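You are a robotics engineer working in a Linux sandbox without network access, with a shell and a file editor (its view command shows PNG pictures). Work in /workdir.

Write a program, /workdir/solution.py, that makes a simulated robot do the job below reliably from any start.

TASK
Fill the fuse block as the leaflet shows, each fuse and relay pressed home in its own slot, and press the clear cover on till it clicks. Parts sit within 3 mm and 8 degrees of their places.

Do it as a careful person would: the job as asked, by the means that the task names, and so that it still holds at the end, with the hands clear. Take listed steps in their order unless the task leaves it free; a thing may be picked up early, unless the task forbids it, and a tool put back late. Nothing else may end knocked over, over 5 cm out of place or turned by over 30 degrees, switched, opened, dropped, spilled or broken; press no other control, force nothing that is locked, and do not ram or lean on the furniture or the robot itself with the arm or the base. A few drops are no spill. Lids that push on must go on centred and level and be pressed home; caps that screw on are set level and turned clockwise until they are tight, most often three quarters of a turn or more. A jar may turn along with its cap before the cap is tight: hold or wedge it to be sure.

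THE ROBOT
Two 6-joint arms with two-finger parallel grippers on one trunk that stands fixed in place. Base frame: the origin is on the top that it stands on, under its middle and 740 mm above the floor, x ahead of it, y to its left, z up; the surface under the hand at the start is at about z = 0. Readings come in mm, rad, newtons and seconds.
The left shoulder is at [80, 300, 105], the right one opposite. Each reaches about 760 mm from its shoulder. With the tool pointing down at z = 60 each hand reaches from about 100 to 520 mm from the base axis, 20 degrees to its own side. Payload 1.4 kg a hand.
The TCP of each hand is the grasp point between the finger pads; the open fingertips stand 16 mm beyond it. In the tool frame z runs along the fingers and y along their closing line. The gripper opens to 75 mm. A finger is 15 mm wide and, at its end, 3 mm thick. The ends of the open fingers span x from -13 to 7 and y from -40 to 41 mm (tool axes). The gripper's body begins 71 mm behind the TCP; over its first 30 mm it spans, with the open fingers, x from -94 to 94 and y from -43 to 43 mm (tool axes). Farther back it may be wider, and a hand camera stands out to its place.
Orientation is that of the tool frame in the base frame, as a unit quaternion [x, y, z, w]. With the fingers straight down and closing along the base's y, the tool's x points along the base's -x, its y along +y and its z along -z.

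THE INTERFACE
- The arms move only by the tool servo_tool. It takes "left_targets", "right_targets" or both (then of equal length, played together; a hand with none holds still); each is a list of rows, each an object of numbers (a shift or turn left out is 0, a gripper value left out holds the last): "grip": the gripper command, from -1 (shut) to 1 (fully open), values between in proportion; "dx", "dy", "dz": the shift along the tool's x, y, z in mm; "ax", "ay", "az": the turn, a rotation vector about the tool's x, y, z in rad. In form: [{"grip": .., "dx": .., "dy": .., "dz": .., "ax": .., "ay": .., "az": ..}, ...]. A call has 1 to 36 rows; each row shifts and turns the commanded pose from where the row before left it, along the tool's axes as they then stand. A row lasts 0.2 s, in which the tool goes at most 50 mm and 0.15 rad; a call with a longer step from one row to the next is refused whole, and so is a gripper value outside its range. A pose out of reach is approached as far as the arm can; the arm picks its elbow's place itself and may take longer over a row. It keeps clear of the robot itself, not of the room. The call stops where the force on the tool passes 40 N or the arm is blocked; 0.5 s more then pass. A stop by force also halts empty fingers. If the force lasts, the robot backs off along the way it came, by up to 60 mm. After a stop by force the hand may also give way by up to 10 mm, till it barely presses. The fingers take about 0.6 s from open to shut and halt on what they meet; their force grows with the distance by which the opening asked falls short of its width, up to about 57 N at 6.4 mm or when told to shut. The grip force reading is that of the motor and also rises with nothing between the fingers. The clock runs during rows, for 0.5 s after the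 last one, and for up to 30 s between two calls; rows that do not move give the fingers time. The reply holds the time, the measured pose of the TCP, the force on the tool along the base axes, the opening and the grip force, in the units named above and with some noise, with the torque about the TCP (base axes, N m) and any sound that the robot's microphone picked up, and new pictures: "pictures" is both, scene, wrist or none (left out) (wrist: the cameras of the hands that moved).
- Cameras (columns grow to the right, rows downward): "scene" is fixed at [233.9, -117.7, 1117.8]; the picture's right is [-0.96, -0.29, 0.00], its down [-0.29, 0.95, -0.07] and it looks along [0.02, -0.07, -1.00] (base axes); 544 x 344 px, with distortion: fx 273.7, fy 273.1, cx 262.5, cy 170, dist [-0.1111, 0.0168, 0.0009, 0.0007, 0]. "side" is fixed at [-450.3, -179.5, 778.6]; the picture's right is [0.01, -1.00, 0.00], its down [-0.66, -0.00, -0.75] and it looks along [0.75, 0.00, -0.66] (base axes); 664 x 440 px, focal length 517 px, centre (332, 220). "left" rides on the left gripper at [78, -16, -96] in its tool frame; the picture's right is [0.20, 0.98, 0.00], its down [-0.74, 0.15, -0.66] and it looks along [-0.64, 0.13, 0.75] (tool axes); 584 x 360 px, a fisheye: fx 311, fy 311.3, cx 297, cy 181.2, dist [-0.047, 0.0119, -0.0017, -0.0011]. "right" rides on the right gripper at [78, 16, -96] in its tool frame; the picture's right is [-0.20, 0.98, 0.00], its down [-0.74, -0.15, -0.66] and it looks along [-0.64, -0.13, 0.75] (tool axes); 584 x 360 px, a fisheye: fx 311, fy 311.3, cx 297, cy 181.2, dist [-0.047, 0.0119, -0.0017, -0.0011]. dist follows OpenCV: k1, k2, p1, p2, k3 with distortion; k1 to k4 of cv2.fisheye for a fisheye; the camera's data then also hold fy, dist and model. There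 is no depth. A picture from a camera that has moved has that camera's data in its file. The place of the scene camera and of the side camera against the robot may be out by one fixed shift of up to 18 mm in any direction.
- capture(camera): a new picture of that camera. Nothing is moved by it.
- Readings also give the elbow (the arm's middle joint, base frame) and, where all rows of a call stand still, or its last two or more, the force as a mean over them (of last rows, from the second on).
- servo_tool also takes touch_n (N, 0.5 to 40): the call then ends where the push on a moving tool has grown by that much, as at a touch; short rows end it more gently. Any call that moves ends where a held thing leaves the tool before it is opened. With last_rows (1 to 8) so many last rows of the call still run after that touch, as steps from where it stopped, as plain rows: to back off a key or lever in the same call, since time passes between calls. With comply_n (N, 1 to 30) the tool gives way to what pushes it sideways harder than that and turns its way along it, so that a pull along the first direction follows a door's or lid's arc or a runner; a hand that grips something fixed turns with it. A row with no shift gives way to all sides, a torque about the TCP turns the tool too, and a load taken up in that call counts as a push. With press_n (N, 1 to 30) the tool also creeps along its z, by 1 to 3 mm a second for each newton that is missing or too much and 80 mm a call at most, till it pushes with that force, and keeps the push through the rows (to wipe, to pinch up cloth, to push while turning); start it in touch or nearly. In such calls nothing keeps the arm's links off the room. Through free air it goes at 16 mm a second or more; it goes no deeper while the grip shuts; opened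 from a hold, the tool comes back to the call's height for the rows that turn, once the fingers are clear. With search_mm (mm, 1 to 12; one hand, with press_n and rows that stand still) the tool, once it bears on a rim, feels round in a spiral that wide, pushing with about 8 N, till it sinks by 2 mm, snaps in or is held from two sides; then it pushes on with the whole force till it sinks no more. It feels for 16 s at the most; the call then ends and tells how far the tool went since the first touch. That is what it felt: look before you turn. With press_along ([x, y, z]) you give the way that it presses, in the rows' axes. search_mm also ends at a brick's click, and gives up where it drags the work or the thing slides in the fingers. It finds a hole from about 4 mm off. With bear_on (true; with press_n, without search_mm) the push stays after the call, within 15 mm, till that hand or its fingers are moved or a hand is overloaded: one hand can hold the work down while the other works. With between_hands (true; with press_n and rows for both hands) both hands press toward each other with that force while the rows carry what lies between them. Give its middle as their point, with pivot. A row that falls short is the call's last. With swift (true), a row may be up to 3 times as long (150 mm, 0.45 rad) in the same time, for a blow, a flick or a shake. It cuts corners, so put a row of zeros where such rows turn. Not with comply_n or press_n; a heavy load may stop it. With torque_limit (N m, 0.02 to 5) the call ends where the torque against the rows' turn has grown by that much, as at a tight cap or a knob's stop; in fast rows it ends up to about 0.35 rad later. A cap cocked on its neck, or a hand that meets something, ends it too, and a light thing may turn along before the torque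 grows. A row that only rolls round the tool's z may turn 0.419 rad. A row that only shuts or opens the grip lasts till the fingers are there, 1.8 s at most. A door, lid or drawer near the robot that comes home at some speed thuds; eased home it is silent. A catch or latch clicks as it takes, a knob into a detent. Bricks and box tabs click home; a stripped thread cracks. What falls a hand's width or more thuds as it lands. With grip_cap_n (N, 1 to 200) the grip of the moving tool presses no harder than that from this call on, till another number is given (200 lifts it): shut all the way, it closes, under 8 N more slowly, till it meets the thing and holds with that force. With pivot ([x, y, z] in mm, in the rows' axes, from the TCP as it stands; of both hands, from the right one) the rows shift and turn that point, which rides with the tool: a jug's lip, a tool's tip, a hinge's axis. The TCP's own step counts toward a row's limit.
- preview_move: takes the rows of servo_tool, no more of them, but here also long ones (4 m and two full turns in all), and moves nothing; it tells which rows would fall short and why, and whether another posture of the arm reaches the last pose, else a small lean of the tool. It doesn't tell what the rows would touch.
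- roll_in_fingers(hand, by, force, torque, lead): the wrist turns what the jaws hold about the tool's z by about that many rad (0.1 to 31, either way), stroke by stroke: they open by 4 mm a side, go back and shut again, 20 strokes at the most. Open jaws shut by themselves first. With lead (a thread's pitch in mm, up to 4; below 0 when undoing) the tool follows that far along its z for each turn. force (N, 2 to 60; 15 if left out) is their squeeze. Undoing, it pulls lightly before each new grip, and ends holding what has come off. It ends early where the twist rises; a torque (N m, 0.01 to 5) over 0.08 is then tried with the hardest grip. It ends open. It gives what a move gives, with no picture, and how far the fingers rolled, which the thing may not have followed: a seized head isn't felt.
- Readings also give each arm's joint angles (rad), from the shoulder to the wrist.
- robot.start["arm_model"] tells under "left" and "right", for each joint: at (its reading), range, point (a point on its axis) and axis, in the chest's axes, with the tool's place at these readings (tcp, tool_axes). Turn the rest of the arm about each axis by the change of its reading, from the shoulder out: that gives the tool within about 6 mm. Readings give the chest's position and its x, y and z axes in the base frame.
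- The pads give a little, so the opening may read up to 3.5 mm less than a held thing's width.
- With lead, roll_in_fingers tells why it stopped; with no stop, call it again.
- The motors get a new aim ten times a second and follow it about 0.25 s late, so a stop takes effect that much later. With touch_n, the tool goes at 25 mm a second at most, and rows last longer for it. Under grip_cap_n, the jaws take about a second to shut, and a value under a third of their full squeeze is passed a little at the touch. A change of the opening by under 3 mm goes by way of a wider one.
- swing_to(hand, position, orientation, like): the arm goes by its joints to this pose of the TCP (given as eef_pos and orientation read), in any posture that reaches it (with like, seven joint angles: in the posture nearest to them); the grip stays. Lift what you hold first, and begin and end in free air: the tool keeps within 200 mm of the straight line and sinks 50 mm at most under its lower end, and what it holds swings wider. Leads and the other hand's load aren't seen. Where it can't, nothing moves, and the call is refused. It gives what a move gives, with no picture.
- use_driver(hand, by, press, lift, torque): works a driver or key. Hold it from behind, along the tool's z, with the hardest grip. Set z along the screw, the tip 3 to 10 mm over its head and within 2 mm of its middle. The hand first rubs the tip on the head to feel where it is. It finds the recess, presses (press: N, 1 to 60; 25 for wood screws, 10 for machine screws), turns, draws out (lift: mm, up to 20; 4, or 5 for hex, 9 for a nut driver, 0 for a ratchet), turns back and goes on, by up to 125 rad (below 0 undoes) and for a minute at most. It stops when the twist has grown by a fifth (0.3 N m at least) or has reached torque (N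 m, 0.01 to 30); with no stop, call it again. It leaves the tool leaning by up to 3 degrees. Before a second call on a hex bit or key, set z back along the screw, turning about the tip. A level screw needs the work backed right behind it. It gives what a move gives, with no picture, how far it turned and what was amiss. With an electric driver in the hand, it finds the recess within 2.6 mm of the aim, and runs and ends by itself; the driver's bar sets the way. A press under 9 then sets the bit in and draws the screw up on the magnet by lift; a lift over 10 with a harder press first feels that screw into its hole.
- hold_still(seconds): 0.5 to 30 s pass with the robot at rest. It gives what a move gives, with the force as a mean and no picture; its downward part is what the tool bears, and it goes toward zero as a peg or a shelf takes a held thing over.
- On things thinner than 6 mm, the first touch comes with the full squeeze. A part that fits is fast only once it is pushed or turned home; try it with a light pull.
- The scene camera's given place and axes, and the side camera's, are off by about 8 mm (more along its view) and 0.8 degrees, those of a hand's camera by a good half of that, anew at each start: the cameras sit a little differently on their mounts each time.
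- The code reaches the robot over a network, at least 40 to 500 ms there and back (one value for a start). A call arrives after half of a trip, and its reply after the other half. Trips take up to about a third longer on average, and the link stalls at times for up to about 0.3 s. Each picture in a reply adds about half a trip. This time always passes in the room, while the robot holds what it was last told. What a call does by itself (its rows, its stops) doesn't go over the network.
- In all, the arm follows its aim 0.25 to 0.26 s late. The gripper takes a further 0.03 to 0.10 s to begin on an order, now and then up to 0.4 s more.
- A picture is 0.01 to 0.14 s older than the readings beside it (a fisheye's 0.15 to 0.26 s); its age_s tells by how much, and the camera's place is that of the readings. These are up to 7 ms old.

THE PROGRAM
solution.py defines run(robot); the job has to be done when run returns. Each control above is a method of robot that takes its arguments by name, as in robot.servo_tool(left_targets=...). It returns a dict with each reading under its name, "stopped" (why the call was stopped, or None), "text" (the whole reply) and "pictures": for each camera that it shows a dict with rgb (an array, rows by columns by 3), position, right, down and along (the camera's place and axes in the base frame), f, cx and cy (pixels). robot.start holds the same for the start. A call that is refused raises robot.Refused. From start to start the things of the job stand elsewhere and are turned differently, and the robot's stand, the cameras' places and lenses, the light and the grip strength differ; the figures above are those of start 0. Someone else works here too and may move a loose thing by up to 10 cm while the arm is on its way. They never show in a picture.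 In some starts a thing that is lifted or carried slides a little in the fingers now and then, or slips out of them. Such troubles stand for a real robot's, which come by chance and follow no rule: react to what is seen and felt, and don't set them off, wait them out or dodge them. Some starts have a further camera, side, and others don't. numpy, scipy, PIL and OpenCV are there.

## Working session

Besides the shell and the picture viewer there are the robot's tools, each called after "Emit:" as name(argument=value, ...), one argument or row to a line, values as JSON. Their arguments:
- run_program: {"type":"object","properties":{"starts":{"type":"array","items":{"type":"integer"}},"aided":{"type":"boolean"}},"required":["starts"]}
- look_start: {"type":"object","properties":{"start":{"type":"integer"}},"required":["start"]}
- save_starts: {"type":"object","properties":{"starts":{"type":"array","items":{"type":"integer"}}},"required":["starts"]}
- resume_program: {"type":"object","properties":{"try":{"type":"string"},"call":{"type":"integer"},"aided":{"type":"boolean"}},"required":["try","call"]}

Start 0 reads:
t: 0.0
left_eef_pos: [305.9, 296.8, 179.1]
left_orientation: [0.001, 0.969, -0.004, 0.247]
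left_ft_force: [0.7, -0.4, -0.3]
left_torque: [-0.02, -0.01, -0.05]
left_width: 75.0
left_gripper_force: 0.1
left_joint angles: [0.01, -0.37, 0.0, 1.943, 1.07, 1.569, 0.01]
left_elbow: [-16.3, 302.9, 351.6]
right_eef_pos: [396.8, -296.8, 124.1]
right_orientation: [-0.001, 1.0, 0.003, -0.01]
right_ft_force: [0.5, -0.1, -0.2]
right_torque: [-0.04, -0.01, 0.01]
right_width: 74.9
right_gripper_force: 0.1
right_joint angles: [0.007, 0.447, 0.0, 1.283, 1.431, 1.566, 0.005]
right_elbow: [193.5, -299.8, 344.5]
chest position: [0.0, -0.2, 105.0]
chest axes: [[1.0, 0.0, 0.0], [0.0, 1.0, 0.0], [0.0, 0.0, 1.0]]
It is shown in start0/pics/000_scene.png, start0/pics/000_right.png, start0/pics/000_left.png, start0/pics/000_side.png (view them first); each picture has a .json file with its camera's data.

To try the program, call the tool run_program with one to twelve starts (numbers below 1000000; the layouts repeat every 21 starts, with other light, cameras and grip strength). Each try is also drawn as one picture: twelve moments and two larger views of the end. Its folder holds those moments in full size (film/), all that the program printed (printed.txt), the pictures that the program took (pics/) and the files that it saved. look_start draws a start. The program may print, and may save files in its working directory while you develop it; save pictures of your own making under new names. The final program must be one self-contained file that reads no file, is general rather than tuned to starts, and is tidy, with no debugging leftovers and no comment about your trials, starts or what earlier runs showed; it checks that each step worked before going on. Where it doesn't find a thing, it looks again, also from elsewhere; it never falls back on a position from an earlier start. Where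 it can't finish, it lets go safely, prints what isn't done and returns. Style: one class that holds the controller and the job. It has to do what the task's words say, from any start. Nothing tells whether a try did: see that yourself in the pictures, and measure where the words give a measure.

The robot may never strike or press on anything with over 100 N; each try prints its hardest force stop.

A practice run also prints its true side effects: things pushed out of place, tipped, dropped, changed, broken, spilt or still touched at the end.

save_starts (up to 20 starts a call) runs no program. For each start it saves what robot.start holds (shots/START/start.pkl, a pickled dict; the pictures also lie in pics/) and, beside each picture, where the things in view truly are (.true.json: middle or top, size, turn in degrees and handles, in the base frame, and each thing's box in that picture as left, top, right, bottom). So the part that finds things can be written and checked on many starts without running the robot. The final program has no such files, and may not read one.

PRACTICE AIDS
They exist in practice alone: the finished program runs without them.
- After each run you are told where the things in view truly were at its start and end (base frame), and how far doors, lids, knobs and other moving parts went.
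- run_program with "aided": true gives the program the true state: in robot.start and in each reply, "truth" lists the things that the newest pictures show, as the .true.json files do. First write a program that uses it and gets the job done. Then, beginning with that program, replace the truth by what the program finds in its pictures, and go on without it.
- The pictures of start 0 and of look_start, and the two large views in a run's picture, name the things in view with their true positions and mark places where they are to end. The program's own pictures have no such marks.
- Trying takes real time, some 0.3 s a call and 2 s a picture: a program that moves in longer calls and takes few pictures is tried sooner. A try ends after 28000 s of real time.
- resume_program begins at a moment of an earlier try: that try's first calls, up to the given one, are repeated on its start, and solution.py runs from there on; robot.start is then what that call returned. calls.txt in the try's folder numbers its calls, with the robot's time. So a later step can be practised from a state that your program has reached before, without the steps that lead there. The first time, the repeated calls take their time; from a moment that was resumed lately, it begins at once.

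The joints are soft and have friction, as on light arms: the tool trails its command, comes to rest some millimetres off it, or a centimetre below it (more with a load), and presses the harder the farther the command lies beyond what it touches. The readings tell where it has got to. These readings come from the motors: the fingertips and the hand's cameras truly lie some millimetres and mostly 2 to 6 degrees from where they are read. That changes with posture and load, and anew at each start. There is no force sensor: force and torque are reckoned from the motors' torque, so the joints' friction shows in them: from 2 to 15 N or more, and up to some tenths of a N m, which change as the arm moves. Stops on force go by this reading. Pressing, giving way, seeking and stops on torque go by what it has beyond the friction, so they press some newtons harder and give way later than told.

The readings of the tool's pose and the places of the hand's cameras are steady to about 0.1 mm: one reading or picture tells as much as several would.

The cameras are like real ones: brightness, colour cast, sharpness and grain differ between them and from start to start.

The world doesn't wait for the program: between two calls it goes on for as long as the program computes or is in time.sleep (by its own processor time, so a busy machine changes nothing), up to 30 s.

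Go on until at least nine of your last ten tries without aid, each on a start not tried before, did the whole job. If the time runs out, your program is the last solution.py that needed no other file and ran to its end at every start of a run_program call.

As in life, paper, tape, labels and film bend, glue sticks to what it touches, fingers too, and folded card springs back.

```bash
cd /workdir; ls -laR . | head -50; for f in start0/pics/*.json; do echo $f; cat $f; echo; done; nproc; free -g; python3 -c "import cv2, scipy, numpy; print(cv2.__version__, scipy.__version__, numpy.__version__)"; pip list 2>/dev/null
```

```text
.:
total 16
drwxr-xr-x  4 agent agent 4096 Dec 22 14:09 .
drwxr-xr-x 22 root  root  4096 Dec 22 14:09 ..
drwxr-xr-x  2 agent agent 4096 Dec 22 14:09 pics
drwxr-xr-x  3 agent agent 4096 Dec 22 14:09 start0

./pics:
total 8
drwxr-xr-x 2 agent agent 4096 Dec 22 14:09 .
drwxr-xr-x 4 agent agent 4096 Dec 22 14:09 ..

./start0:
total 12
drwxr-xr-x 3 agent agent 4096 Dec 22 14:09 .
drwxr-xr-x 4 agent agent 4096 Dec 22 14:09 ..
drwxr-xr-x 2 agent agent 4096 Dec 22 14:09 pics

./start0/pics:
total 1172
drwxr-xr-x 2 agent agent   4096 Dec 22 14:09 .
drwxr-xr-x 3 agent agent   4096 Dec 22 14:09 ..
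-rw-r--r-- 1 agent agent    273 Jan  1  1970 000_left.json
-rw-r--r-- 1 agent agent 251113 Jan  1  1970 000_left.png
-rw-r--r-- 1 agent agent    273 Jan  1  1970 000_right.json
-rw-r--r-- 1 agent agent 265596 Jan  1  1970 000_right.png
-rw-r--r-- 1 agent agent    276 Jan  1  1970 000_scene.json
-rw-r--r-- 1 agent agent 259344 Jan  1  1970 000_scene.png
-rw-r--r-- 1 agent agent    193 Jan  1  1970 000_side.json
-rw-r--r-- 1 agent agent 389607 Jan  1  1970 000_side.png
start0/pics/000_left.json
{"position": [189.7, 281.5, 225.3], "right": [-0.1744, 0.9791, -0.1041], "down": [0.3351, 0.1584, 0.9288], "along": [0.9259, 0.1272, -0.3557], "f": 311.0, "cx": 297.0, "cy": 181.2, "fy": 311.3, "dist": [-0.047, 0.0119, -0.0017, -0.0011], "model": "fisheye", "age_s": 0.233}
start0/pics/000_right.json
{"position": [320.5, -281.2, 222.1], "right": [0.2023, 0.9794, 0.0006], "down": [0.752, -0.1557, 0.6405], "along": [0.6274, -0.1292, -0.7679], "f": 311.0, "cx": 297.0, "cy": 181.2, "fy": 311.3, "dist": [-0.047, 0.0119, -0.0017, -0.0011], "model": "fisheye", "age_s": 0.236}
start0/pics/000_scene.json
{"position": [233.9, -117.7, 1117.8], "right": [-0.9571, -0.2898, 0.0], "down": [-0.2891, 0.9547, -0.0702], "along": [0.0204, -0.0672, -0.9975], "f": 273.7, "cx": 262.5, "cy": 170.0, "fy": 273.1, "dist": [-0.1111, 0.0168, 0.0009, 0.0007, 0], "model": "radial", "age_s": 0.072}
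start0/pics/000_side.json
{"position": [-450.3, -179.5, 778.6], "right": [0.0053, -1.0, 0.0], "down": [-0.6639, -0.0035, -0.7478], "along": [0.7478, 0.0039, -0.664], "f": 517.1, "cx": 332.0, "cy": 220.0, "age_s": 0.068}
2
               total        used        free      shared  buff/cache   available
Mem:               3           0           3           0           0           3
Swap:              0           0           0
4.12.0 1.16.1 2.3.5
```

View /workdir/start0/pics/000_scene.png

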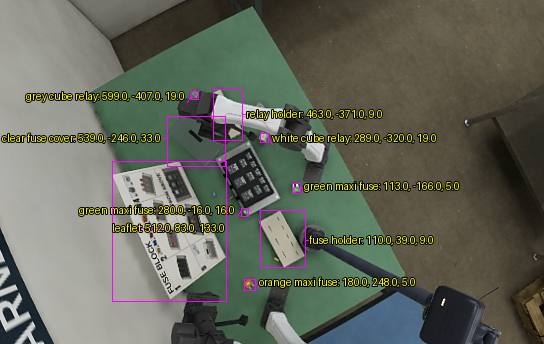

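View /workdir/start0/pics/000_right.png

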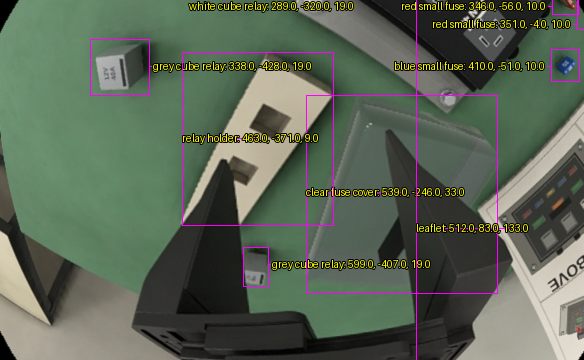

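View /workdir/start0/pics/000_left.png

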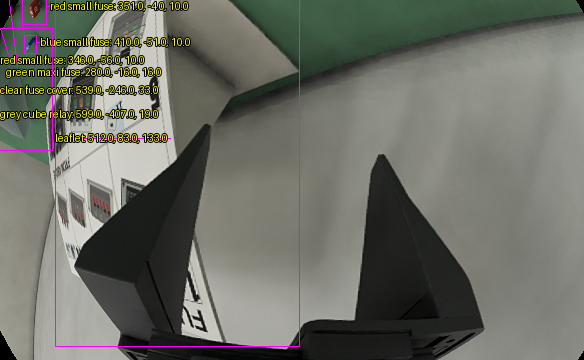

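View /workdir/start0/pics/000_side.png

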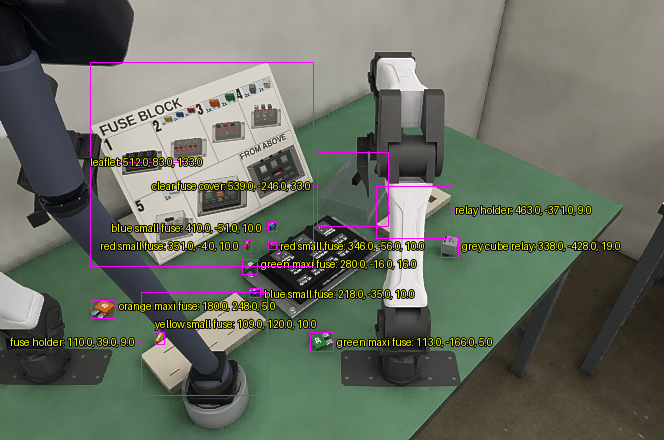

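Emit:
save_starts(
  starts=[0,1,2,3,4,5,6,7,8,9,10,11,12,13,14,15,16,17,18,19],
)

```text
shots/0: start.pkl, pics/000_scene.true.json, pics/000_right.true.json, pics/000_left.true.json, pics/000_side.true.json
shots/1: start.pkl, pics/000_scene.true.json, pics/000_right.true.json, pics/000_left.true.json, pics/000_side.true.json
shots/2: start.pkl, pics/000_scene.true.json, pics/000_right.true.json, pics/000_left.true.json, pics/000_side.true.json
shots/3: start.pkl, pics/000_scene.true.json, pics/000_right.true.json, pics/000_left.true.json, pics/000_side.true.json
shots/4: start.pkl, pics/000_scene.true.json, pics/000_right.true.json, pics/000_left.true.json, pics/000_side.true.json
shots/5: start.pkl, pics/000_scene.true.json, pics/000_right.true.json, pics/000_left.true.json, pics/000_side.true.json
shots/6: start.pkl, pics/000_scene.true.json, pics/000_right.true.json, pics/000_left.true.json, pics/000_side.true.json
shots/7: start.pkl, pics/000_scene.true.json, pics/000_right.true.json, pics/000_left.true.json, pics/000_side.true.json
shots/8: start.pkl, pics/000_scene.true.json, pics/000_right.true.json, pics/000_left.true.json, pics/000_side.true.json
shots/9: start.pkl, pics/000_scene.true.json, pics/000_right.true.json, pics/000_left.true.json, pics/000_side.true.json
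shots/10: start.pkl, pics/000_scene.true.json, pics/000_right.true.json, pics/000_left.true.json, pics/000_side.true.json
shots/11: start.pkl, pics/000_scene.true.json, pics/000_right.true.json, pics/000_left.true.json, pics/000_side.true.json
shots/12: start.pkl, pics/000_scene.true.json, pics/000_right.true.json, pics/000_left.true.json, pics/000_side.true.json
shots/13: start.pkl, pics/000_scene.true.json, pics/000_right.true.json, pics/000_left.true.json, pics/000_side.true.json
shots/14: start.pkl, pics/000_scene.true.json, pics/000_right.true.json, pics/000_left.true.json, pics/000_side.true.json
shots/15: start.pkl, pics/000_scene.true.json, pics/000_right.true.json, pics/000_left.true.json, pics/000_side.true.json
shots/16: start.pkl, pics/000_scene.true.json, pics/000_right.true.json, pics/000_left.true.json, pics/000_side.true.json
shots/17: start.pkl, pics/000_scene.true.json, pics/000_right.true.json, pics/000_left.true.json, pics/000_side.true.json
shots/18: start.pkl, pics/000_scene.true.json, pics/000_right.true.json, pics/000_left.true.json, pics/000_side.true.json
shots/19: start.pkl, pics/000_scene.true.json, pics/000_right.true.json, pics/000_left.true.json, pics/000_side.true.json
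```

Emit:
look_start(
  start=1,
)

```text
t: 0.0
left_eef_pos: [396.9, 296.6, 116.5]
left_orientation: [0.0, 1.0, -0.003, -0.007]
left_ft_force: [0.3, -0.2, 0.4]
left_torque: [-0.04, 0.02, 0.02]
left_width: 74.6
left_gripper_force: 0.2
left_joint angles: [0.007, 0.44, 0.0, 1.323, 1.393, 1.566, 0.007]
left_elbow: [190.0, 298.9, 347.0]
right_eef_pos: [396.9, -296.8, 122.0]
right_orientation: [-0.001, 1.0, 0.002, -0.012]
right_ft_force: [-0.2, -0.1, -0.3]
right_torque: [0.02, -0.03, -0.04]
right_width: 75.1
right_gripper_force: 0.0
right_joint angles: [0.007, 0.452, 0.0, 1.285, 1.429, 1.566, 0.005]
right_elbow: [194.9, -300.1, 342.9]
chest position: [-0.2, 0.2, 105.1]
chest axes: [[1.0, 0.0, 0.0], [0.0, 1.0, 0.0], [0.0, 0.0, 1.0]]
pictures: runs/002_start1/pics/000_scene.png, runs/002_start1/pics/000_right.png, runs/002_start1/pics/000_left.png, runs/002_start1/pics/000_side.png
```

Emit:
save_starts(
  starts=[20,21,22,23,24,25,26,27,28,29,30,31,32,33,34,35,36,37,38,39],
)

```text
shots/20: start.pkl, pics/000_scene.true.json, pics/000_right.true.json, pics/000_left.true.json, pics/000_side.true.json
shots/21: start.pkl, pics/000_scene.true.json, pics/000_right.true.json, pics/000_left.true.json, pics/000_side.true.json
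shots/22: start.pkl, pics/000_scene.true.json, pics/000_right.true.json, pics/000_left.true.json, pics/000_side.true.json
shots/23: start.pkl, pics/000_scene.true.json, pics/000_right.true.json, pics/000_left.true.json, pics/000_side.true.json
shots/24: start.pkl, pics/000_scene.true.json, pics/000_right.true.json, pics/000_left.true.json, pics/000_side.true.json
shots/25: start.pkl, pics/000_scene.true.json, pics/000_right.true.json, pics/000_left.true.json, pics/000_side.true.json
shots/26: start.pkl, pics/000_scene.true.json, pics/000_right.true.json, pics/000_left.true.json, pics/000_side.true.json
shots/27: start.pkl, pics/000_scene.true.json, pics/000_right.true.json, pics/000_left.true.json, pics/000_side.true.json
shots/28: start.pkl, pics/000_scene.true.json, pics/000_right.true.json, pics/000_left.true.json, pics/000_side.true.json
shots/29: start.pkl, pics/000_scene.true.json, pics/000_right.true.json, pics/000_left.true.json, pics/000_side.true.json
shots/30: start.pkl, pics/000_scene.true.json, pics/000_right.true.json, pics/000_left.true.json, pics/000_side.true.json
shots/31: start.pkl, pics/000_scene.true.json, pics/000_right.true.json, pics/000_left.true.json, pics/000_side.true.json
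shots/32: start.pkl, pics/000_scene.true.json, pics/000_right.true.json, pics/000_left.true.json, pics/000_side.true.json
shots/33: start.pkl, pics/000_scene.true.json, pics/000_right.true.json, pics/000_left.true.json, pics/000_side.true.json
shots/34: start.pkl, pics/000_scene.true.json, pics/000_right.true.json, pics/000_left.true.json, pics/000_side.true.json
shots/35: start.pkl, pics/000_scene.true.json, pics/000_right.true.json, pics/000_left.true.json, pics/000_side.true.json
shots/36: start.pkl, pics/000_scene.true.json, pics/000_right.true.json, pics/000_left.true.json, pics/000_side.true.json
shots/37: start.pkl, pics/000_scene.true.json, pics/000_right.true.json, pics/000_left.true.json, pics/000_side.true.json
shots/38: start.pkl, pics/000_scene.true.json, pics/000_right.true.json, pics/000_left.true.json, pics/000_side.true.json
shots/39: start.pkl, pics/000_scene.true.json, pics/000_right.true.json, pics/000_left.true.json, pics/000_side.true.json
```

```bash
cd /workdir; ls shots/0 shots/0/pics; for f in shots/0/pics/*scene.true.json shots/0/pics/*side.true.json; do echo $f; cat $f; echo; done; python3 -c "
import pickle
d=pickle.load(open('shots/0/start.pkl','rb'))
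for k,v in d.items():
    if k=='pictures':
        for c,p in v.items(): print(c,{kk:(vv if kk!='rgb' else vv.shape) for kk,vv in p.items()})
    else: print(k,repr(v))
"
```

```text
shots/0:
pics
start.pkl

shots/0/pics:
000_left.json
000_left.png
000_left.true.json
000_right.json
000_right.png
000_right.true.json
000_scene.json
000_scene.png
000_scene.true.json
000_side.json
000_side.png
000_side.true.json
shots/0/pics/000_scene.true.json
{"time_s": 0.0, "things": [{"name": "red small fuse", "centre": [351.0, -4.0, 10.0], "size": [19.0, 5.0, 19.0], "yaw": 166.0, "tilt": 0, "foot_top_z": [0.0, 19.0]}, {"name": "blue small fuse", "centre": [410.0, -51.0, 10.0], "size": [19.0, 5.0, 19.0], "yaw": 127.0, "tilt": 0, "foot_top_z": [0.0, 19.0]}, {"name": "yellow small fuse", "centre": [109.0, 120.0, 10.0], "size": [19.0, 5.0, 19.0], "yaw": -11.0, "tilt": 0, "foot_top_z": [0.0, 19.0]}, {"name": "blue small fuse", "centre": [218.0, -35.0, 10.0], "size": [19.0, 5.0, 19.0], "yaw": 105.0, "tilt": 0, "foot_top_z": [0.0, 19.0]}, {"name": "red small fuse", "centre": [346.0, -56.0, 10.0], "size": [19.0, 5.0, 19.0], "yaw": -127.0, "tilt": 0, "foot_top_z": [0.0, 19.0]}, {"name": "green maxi fuse", "centre": [280.0, -16.0, 16.0], "size": [29.0, 9.0, 34.0], "yaw": 142.0, "tilt": 22, "foot_top_z": [-2.0, 33.0], "box": [241, 208, 248, 216]}, {"name": "orange maxi fuse", "centre": [180.0, 248.0, 5.0], "size": [29.0, 9.0, 34.0], "yaw": 61.0, "tilt": 90, "foot_top_z": [0.0, 9.0], "box": [244, 279, 255, 290]}, {"name": "green maxi fuse", "centre": [113.0, -166.0, 5.0], "size": [29.0, 9.0, 34.0], "yaw": -154.0, "tilt": 90, "foot_top_z": [0.0, 9.0], "box": [292, 183, 300, 193]}, {"name": "white cube relay", "centre": [289.0, -320.0, 19.0], "size": [28.0, 28.0, 38.0], "yaw": -96.0, "tilt": 0, "foot_top_z":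 [0.0, 38.0], "box": [260, 133, 268, 142]}, {"name": "grey cube relay", "centre": [338.0, -428.0, 19.0], "size": [28.0, 28.0, 38.0], "yaw": 160.0, "tilt": 0, "foot_top_z": [0.0, 38.0]}, {"name": "grey cube relay", "centre": [599.0, -407.0, 19.0], "size": [28.0, 28.0, 38.0], "yaw": 155.0, "tilt": 0, "foot_top_z": [0.0, 38.0], "box": [191, 91, 198, 99]}, {"name": "clear fuse cover", "centre": [539.0, -246.0, 33.0], "size": [197.0, 127.0, 66.0], "yaw": -25.0, "tilt": 0, "foot_top_z": [0.0, 66.0], "box": [167, 116, 225, 166]}, {"name": "relay holder", "centre": [463.0, -371.0, 9.0], "size": [200.0, 56.0, 18.0], "yaw": -45.0, "tilt": 0, "foot_top_z": [0.0, 18.0], "box": [213, 89, 242, 140]}, {"name": "leaflet", "centre": [512.0, 83.0, 133.0], "size": [420.0, 193.0, 265.0], "yaw": -47.0, "tilt": 0, "foot_top_z": [0.0, 265.0], "box": [112, 161, 226, 301]}, {"name": "fuse holder", "centre": [110.0, 39.0, 9.0], "size": [200.0, 92.0, 18.0], "yaw": -45.0, "tilt": 0, "foot_top_z": [0.0, 18.0], "box": [260, 210, 305, 267]}]}
shots/0/pics/000_side.true.json
{"time_s": 0.0, "things": [{"name": "red small fuse", "centre": [351.0, -4.0, 10.0], "size": [19.0, 5.0, 19.0], "yaw": 166.0, "tilt": 0, "foot_top_z": [0.0, 19.0], "box": [245, 240, 251, 251]}, {"name": "blue small fuse", "centre": [410.0, -51.0, 10.0], "size": [19.0, 5.0, 19.0], "yaw": 127.0, "tilt": 0, "foot_top_z": [0.0, 19.0], "box": [268, 222, 277, 231]}, {"name": "yellow small fuse", "centre": [109.0, 120.0, 10.0], "size": [19.0, 5.0, 19.0], "yaw": -11.0, "tilt": 0, "foot_top_z": [0.0, 19.0], "box": [155, 332, 164, 344]}, {"name": "blue small fuse", "centre": [218.0, -35.0, 10.0], "size": [19.0, 5.0, 19.0], "yaw": 105.0, "tilt": 0, "foot_top_z": [0.0, 19.0], "box": [249, 288, 260, 297]}, {"name": "red small fuse", "centre": [346.0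, -56.0, 10.0], "size": [19.0, 5.0, 19.0], "yaw": -127.0, "tilt": 0, "foot_top_z": [0.0, 19.0], "box": [268, 242, 276, 249]}, {"name": "green maxi fuse", "centre": [280.0, -16.0, 16.0], "size": [29.0, 9.0, 34.0], "yaw": 142.0, "tilt": 22, "foot_top_z": [-2.0, 33.0], "box": [242, 259, 257, 274]}, {"name": "orange maxi fuse", "centre": [180.0, 248.0, 5.0], "size": [29.0, 9.0, 34.0], "yaw": 61.0, "tilt": 90, "foot_top_z": [0.0, 9.0], "box": [91, 300, 115, 318]}, {"name": "green maxi fuse", "centre": [113.0, -166.0, 5.0], "size": [29.0, 9.0, 34.0], "yaw": -154.0, "tilt": 90, "foot_top_z": [0.0, 9.0], "box": [310, 332, 333, 351]}, {"name": "white cube relay", "centre": [289.0, -320.0, 19.0], "size": [28.0, 28.0, 38.0], "yaw": -96.0, "tilt": 0, "foot_top_z": [0.0, 38.0]}, {"name": "grey cube relay", "centre": [338.0, -428.0, 19.0], "size": [28.0, 28.0, 38.0], "yaw": 160.0, "tilt": 0, "foot_top_z": [0.0, 38.0], "box": [441, 235, 458, 257]}, {"name": "grey cube relay", "centre": [599.0, -407.0, 19.0], "size": [28.0, 28.0, 38.0], "yaw": 155.0, "tilt": 0, "foot_top_z": [0.0, 38.0]}, {"name": "clear fuse cover", "centre": [539.0, -246.0, 33.0], "size": [197.0, 127.0, 66.0], "yaw": -25.0, "tilt": 0, "foot_top_z": [0.0, 66.0], "box": [317, 152, 388, 226]}, {"name": "relay holder", "centre": [463.0, -371.0, 9.0], "size": [200.0, 56.0, 18.0], "yaw": -45.0, "tilt": 0, "foot_top_z": [0.0, 18.0], "box": [376, 186, 451, 238]}, {"name": "leaflet", "centre": [512.0, 83.0, 133.0], "size": [420.0, 193.0, 265.0], "yaw": -47.0, "tilt": 0, "foot_top_z": [0.0, 265.0], "box": [90, 62, 313, 266]}, {"name": "fuse holder", "centre": [110.0, 39.0, 9.0], "size": [200.0, 92.0, 18.0], "yaw": -45.0, "tilt": 0, "foot_top_z": [0.0, 18.0], "box": [141, 292, 267, 395]}]}
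stopped None
text 't: 0.0\nleft_eef_pos: [305.9, 296.8, 179.1]\nleft_orientation: [0.001, 0.969, -0.004, 0.247]\nleft_ft_force: [0.7, -0.4, -0.3]\nleft_torque: [-0.02, -0.01, -0.05]\nleft_width: 75.0\nleft_gripper_force: 0.1\nleft_joint angles: [0.01, -0.37, 0.0, 1.943, 1.07, 1.569, 0.01]\nleft_elbow: [-16.3, 302.9, 351.6]\nright_eef_pos: [396.8, -296.8, 124.1]\nright_orientation: [-0.001, 1.0, 0.003, -0.01]\nright_ft_force: [0.5, -0.1, -0.2]\nright_torque: [-0.04, -0.01, 0.01]\nright_width: 74.9\nright_gripper_force: 0.1\nright_joint angles: [0.007, 0.447, 0.0, 1.283, 1.431, 1.566, 0.005]\nright_elbow: [193.5, -299.8, 344.5]\nchest position: [0.0, -0.2, 105.0]\nchest axes: [[1.0, 0.0, 0.0], [0.0, 1.0, 0.0], [0.0, 0.0, 1.0]]'
t 0.0
left_eef_pos [305.9, 296.8, 179.1]
left_orientation [0.001, 0.969, -0.004, 0.247]
left_ft_force [0.7, -0.4, -0.3]
left_torque [-0.02, -0.01, -0.05]
left_width 75.0
left_gripper_force 0.1
left_joint angles [0.01, -0.37, 0.0, 1.943, 1.07, 1.569, 0.01]
left_elbow [-16.3, 302.9, 351.6]
right_eef_pos [396.8, -296.8, 124.1]
right_orientation [-0.001, 1.0, 0.003, -0.01]
right_ft_force [0.5, -0.1, -0.2]
right_torque [-0.04, -0.01, 0.01]
right_width 74.9
right_gripper_force 0.1
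right_joint angles [0.007, 0.447, 0.0, 1.283, 1.431, 1.566, 0.005]
right_elbow [193.5, -299.8, 344.5]
chest position [0.0, -0.2, 105.0]
chest axes [[1.0, 0.0, 0.0], [0.0, 1.0, 0.0], [0.0, 0.0, 1.0]]
scene {'position': array([ 233.9, -117.7, 1117.8]), 'right': array([-0.9571, -0.2898,  0.    ]), 'down': array([-0.2891,  0.9547, -0.0702]), 'along': array([ 0.0204, -0.0672, -0.9975]), 'f': 273.7, 'cx': 262.5, 'cy': 170.0, 'fy': 273.1, 'dist': array([-0.1111,  0.0168,  0.0009,  0.0007,  0.    ]), 'model': 'radial', 'age_s': 0.072, 'rgb': (344, 544, 3)}
right {'position': array([ 320.5, -281.2,  222.1]), 'right': array([2.023e-01, 9.794e-01, 6.000e-04]), 'down': array([ 0.752 , -0.1557,  0.6405]), 'along': array([ 0.6274, -0.1292, -0.7679]), 'f': 311.0, 'cx': 297.0, 'cy': 181.2, 'fy': 311.3, 'dist': array([-0.047 ,  0.0119, -0.0017, -0.0011]), 'model': 'fisheye', 'age_s': 0.236, 'rgb': (360, 584, 3)}
left {'position': array([189.7, 281.5, 225.3]), 'right': array([-0.1744,  0.9791, -0.1041]), 'down': array([0.3351, 0.1584, 0.9288]), 'along': array([ 0.9259,  0.1272, -0.3557]), 'f': 311.0, 'cx': 297.0, 'cy': 181.2, 'fy': 311.3, 'dist': array([-0.047 ,  0.0119, -0.0017, -0.0011]), 'model': 'fisheye', 'age_s': 0.233, 'rgb': (360, 584, 3)}
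side {'position': array([-450.3, -179.5,  778.6]), 'right': array([ 0.0053, -1.    ,  0.    ]), 'down': array([-0.6639, -0.0035, -0.7478]), 'along': array([ 0.7478,  0.0039, -0.664 ]), 'f': 517.1, 'cx': 332.0, 'cy': 220.0, 'age_s': 0.068, 'rgb': (440, 664, 3)}
arm_model {'left': {'at': [0.0103, -0.37088, 0.0, 1.94203, 1.07076, 1.56853, 0.00977], 'range': [[-2.58309, 3.01942], [-1.53589, 2.05949], [0.0, 0.0], [0.03491, 3.05433], [-1.53589, 1.53589], [0.03491, 3.10669], [-2.05949, 2.05949]], 'point': [[60.0, 300.0, -40.9], [80.0, 299.8, 0.0], [80.0, 299.8, 0.0], [-15.7, 300.8, 246.1], [229.3, 298.2, 306.0], [299.5, 297.5, 260.0], [281.7, 297.6, 210.1]], 'axis': [[0.0, 0.0, -1.0], [0.0103, 0.9999, 0.0], [0.0, 0.0, 0.0], [0.0103, 0.9999, 0.0], [0.0103, 0.9999, 0.0], [0.8777, -0.009, 0.4792], [-0.4791, 0.0072, 0.8777]], 'slides': [False, False, False, False, False, False, False], 'tcp': [305.8, 296.7, 74.0], 'tool_axes': [[-0.8777, -0.0007, -0.4791], [0.0028, 1.0, -0.0067], [0.4791, -0.0072, -0.8777]]}, 'right': {'at': [0.00646, 0.44698, 0.0, 1.28317, 1.43117, 1.56539, 0.00471], 'range': [[-2.58309, 3.01942], [-1.53589, 2.05949], [0.0, 0.0], [0.03491, 3.05433], [-1.53589, 1.53589], [0.03491, 3.10669], [-2.05949, 2.05949]], 'point': [[60.0, -300.0, -40.9], [80.0, -299.8, 0.0], [80.0, -299.8, 0.0], [194.1, -299.1, 238.1], [445.5, -297.5, 258.5], [483.5, -297.3, 183.7], [443.4, -297.3, 149.2]], 'axis': [[0.0, 0.0, 1.0], [-0.0065, 1.0, 0.0], [0.0, 0.0, 0.0], [-0.0065, 1.0, 0.0], [-0.0065, 1.0, 0.0], [-0.9998, -0.0065, 0.0198], [-0.0198, 0.0053, -0.9998]], 'slides': [False, False, False, False, False, False, False], 'tcp': [396.8, -296.7, 19.1], 'tool_axes': [[-0.9998, -0.0018, 0.0198], [-0.0017, 1.0, 0.0053], [-0.0198, 0.0053, -0.9998]]}}
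```

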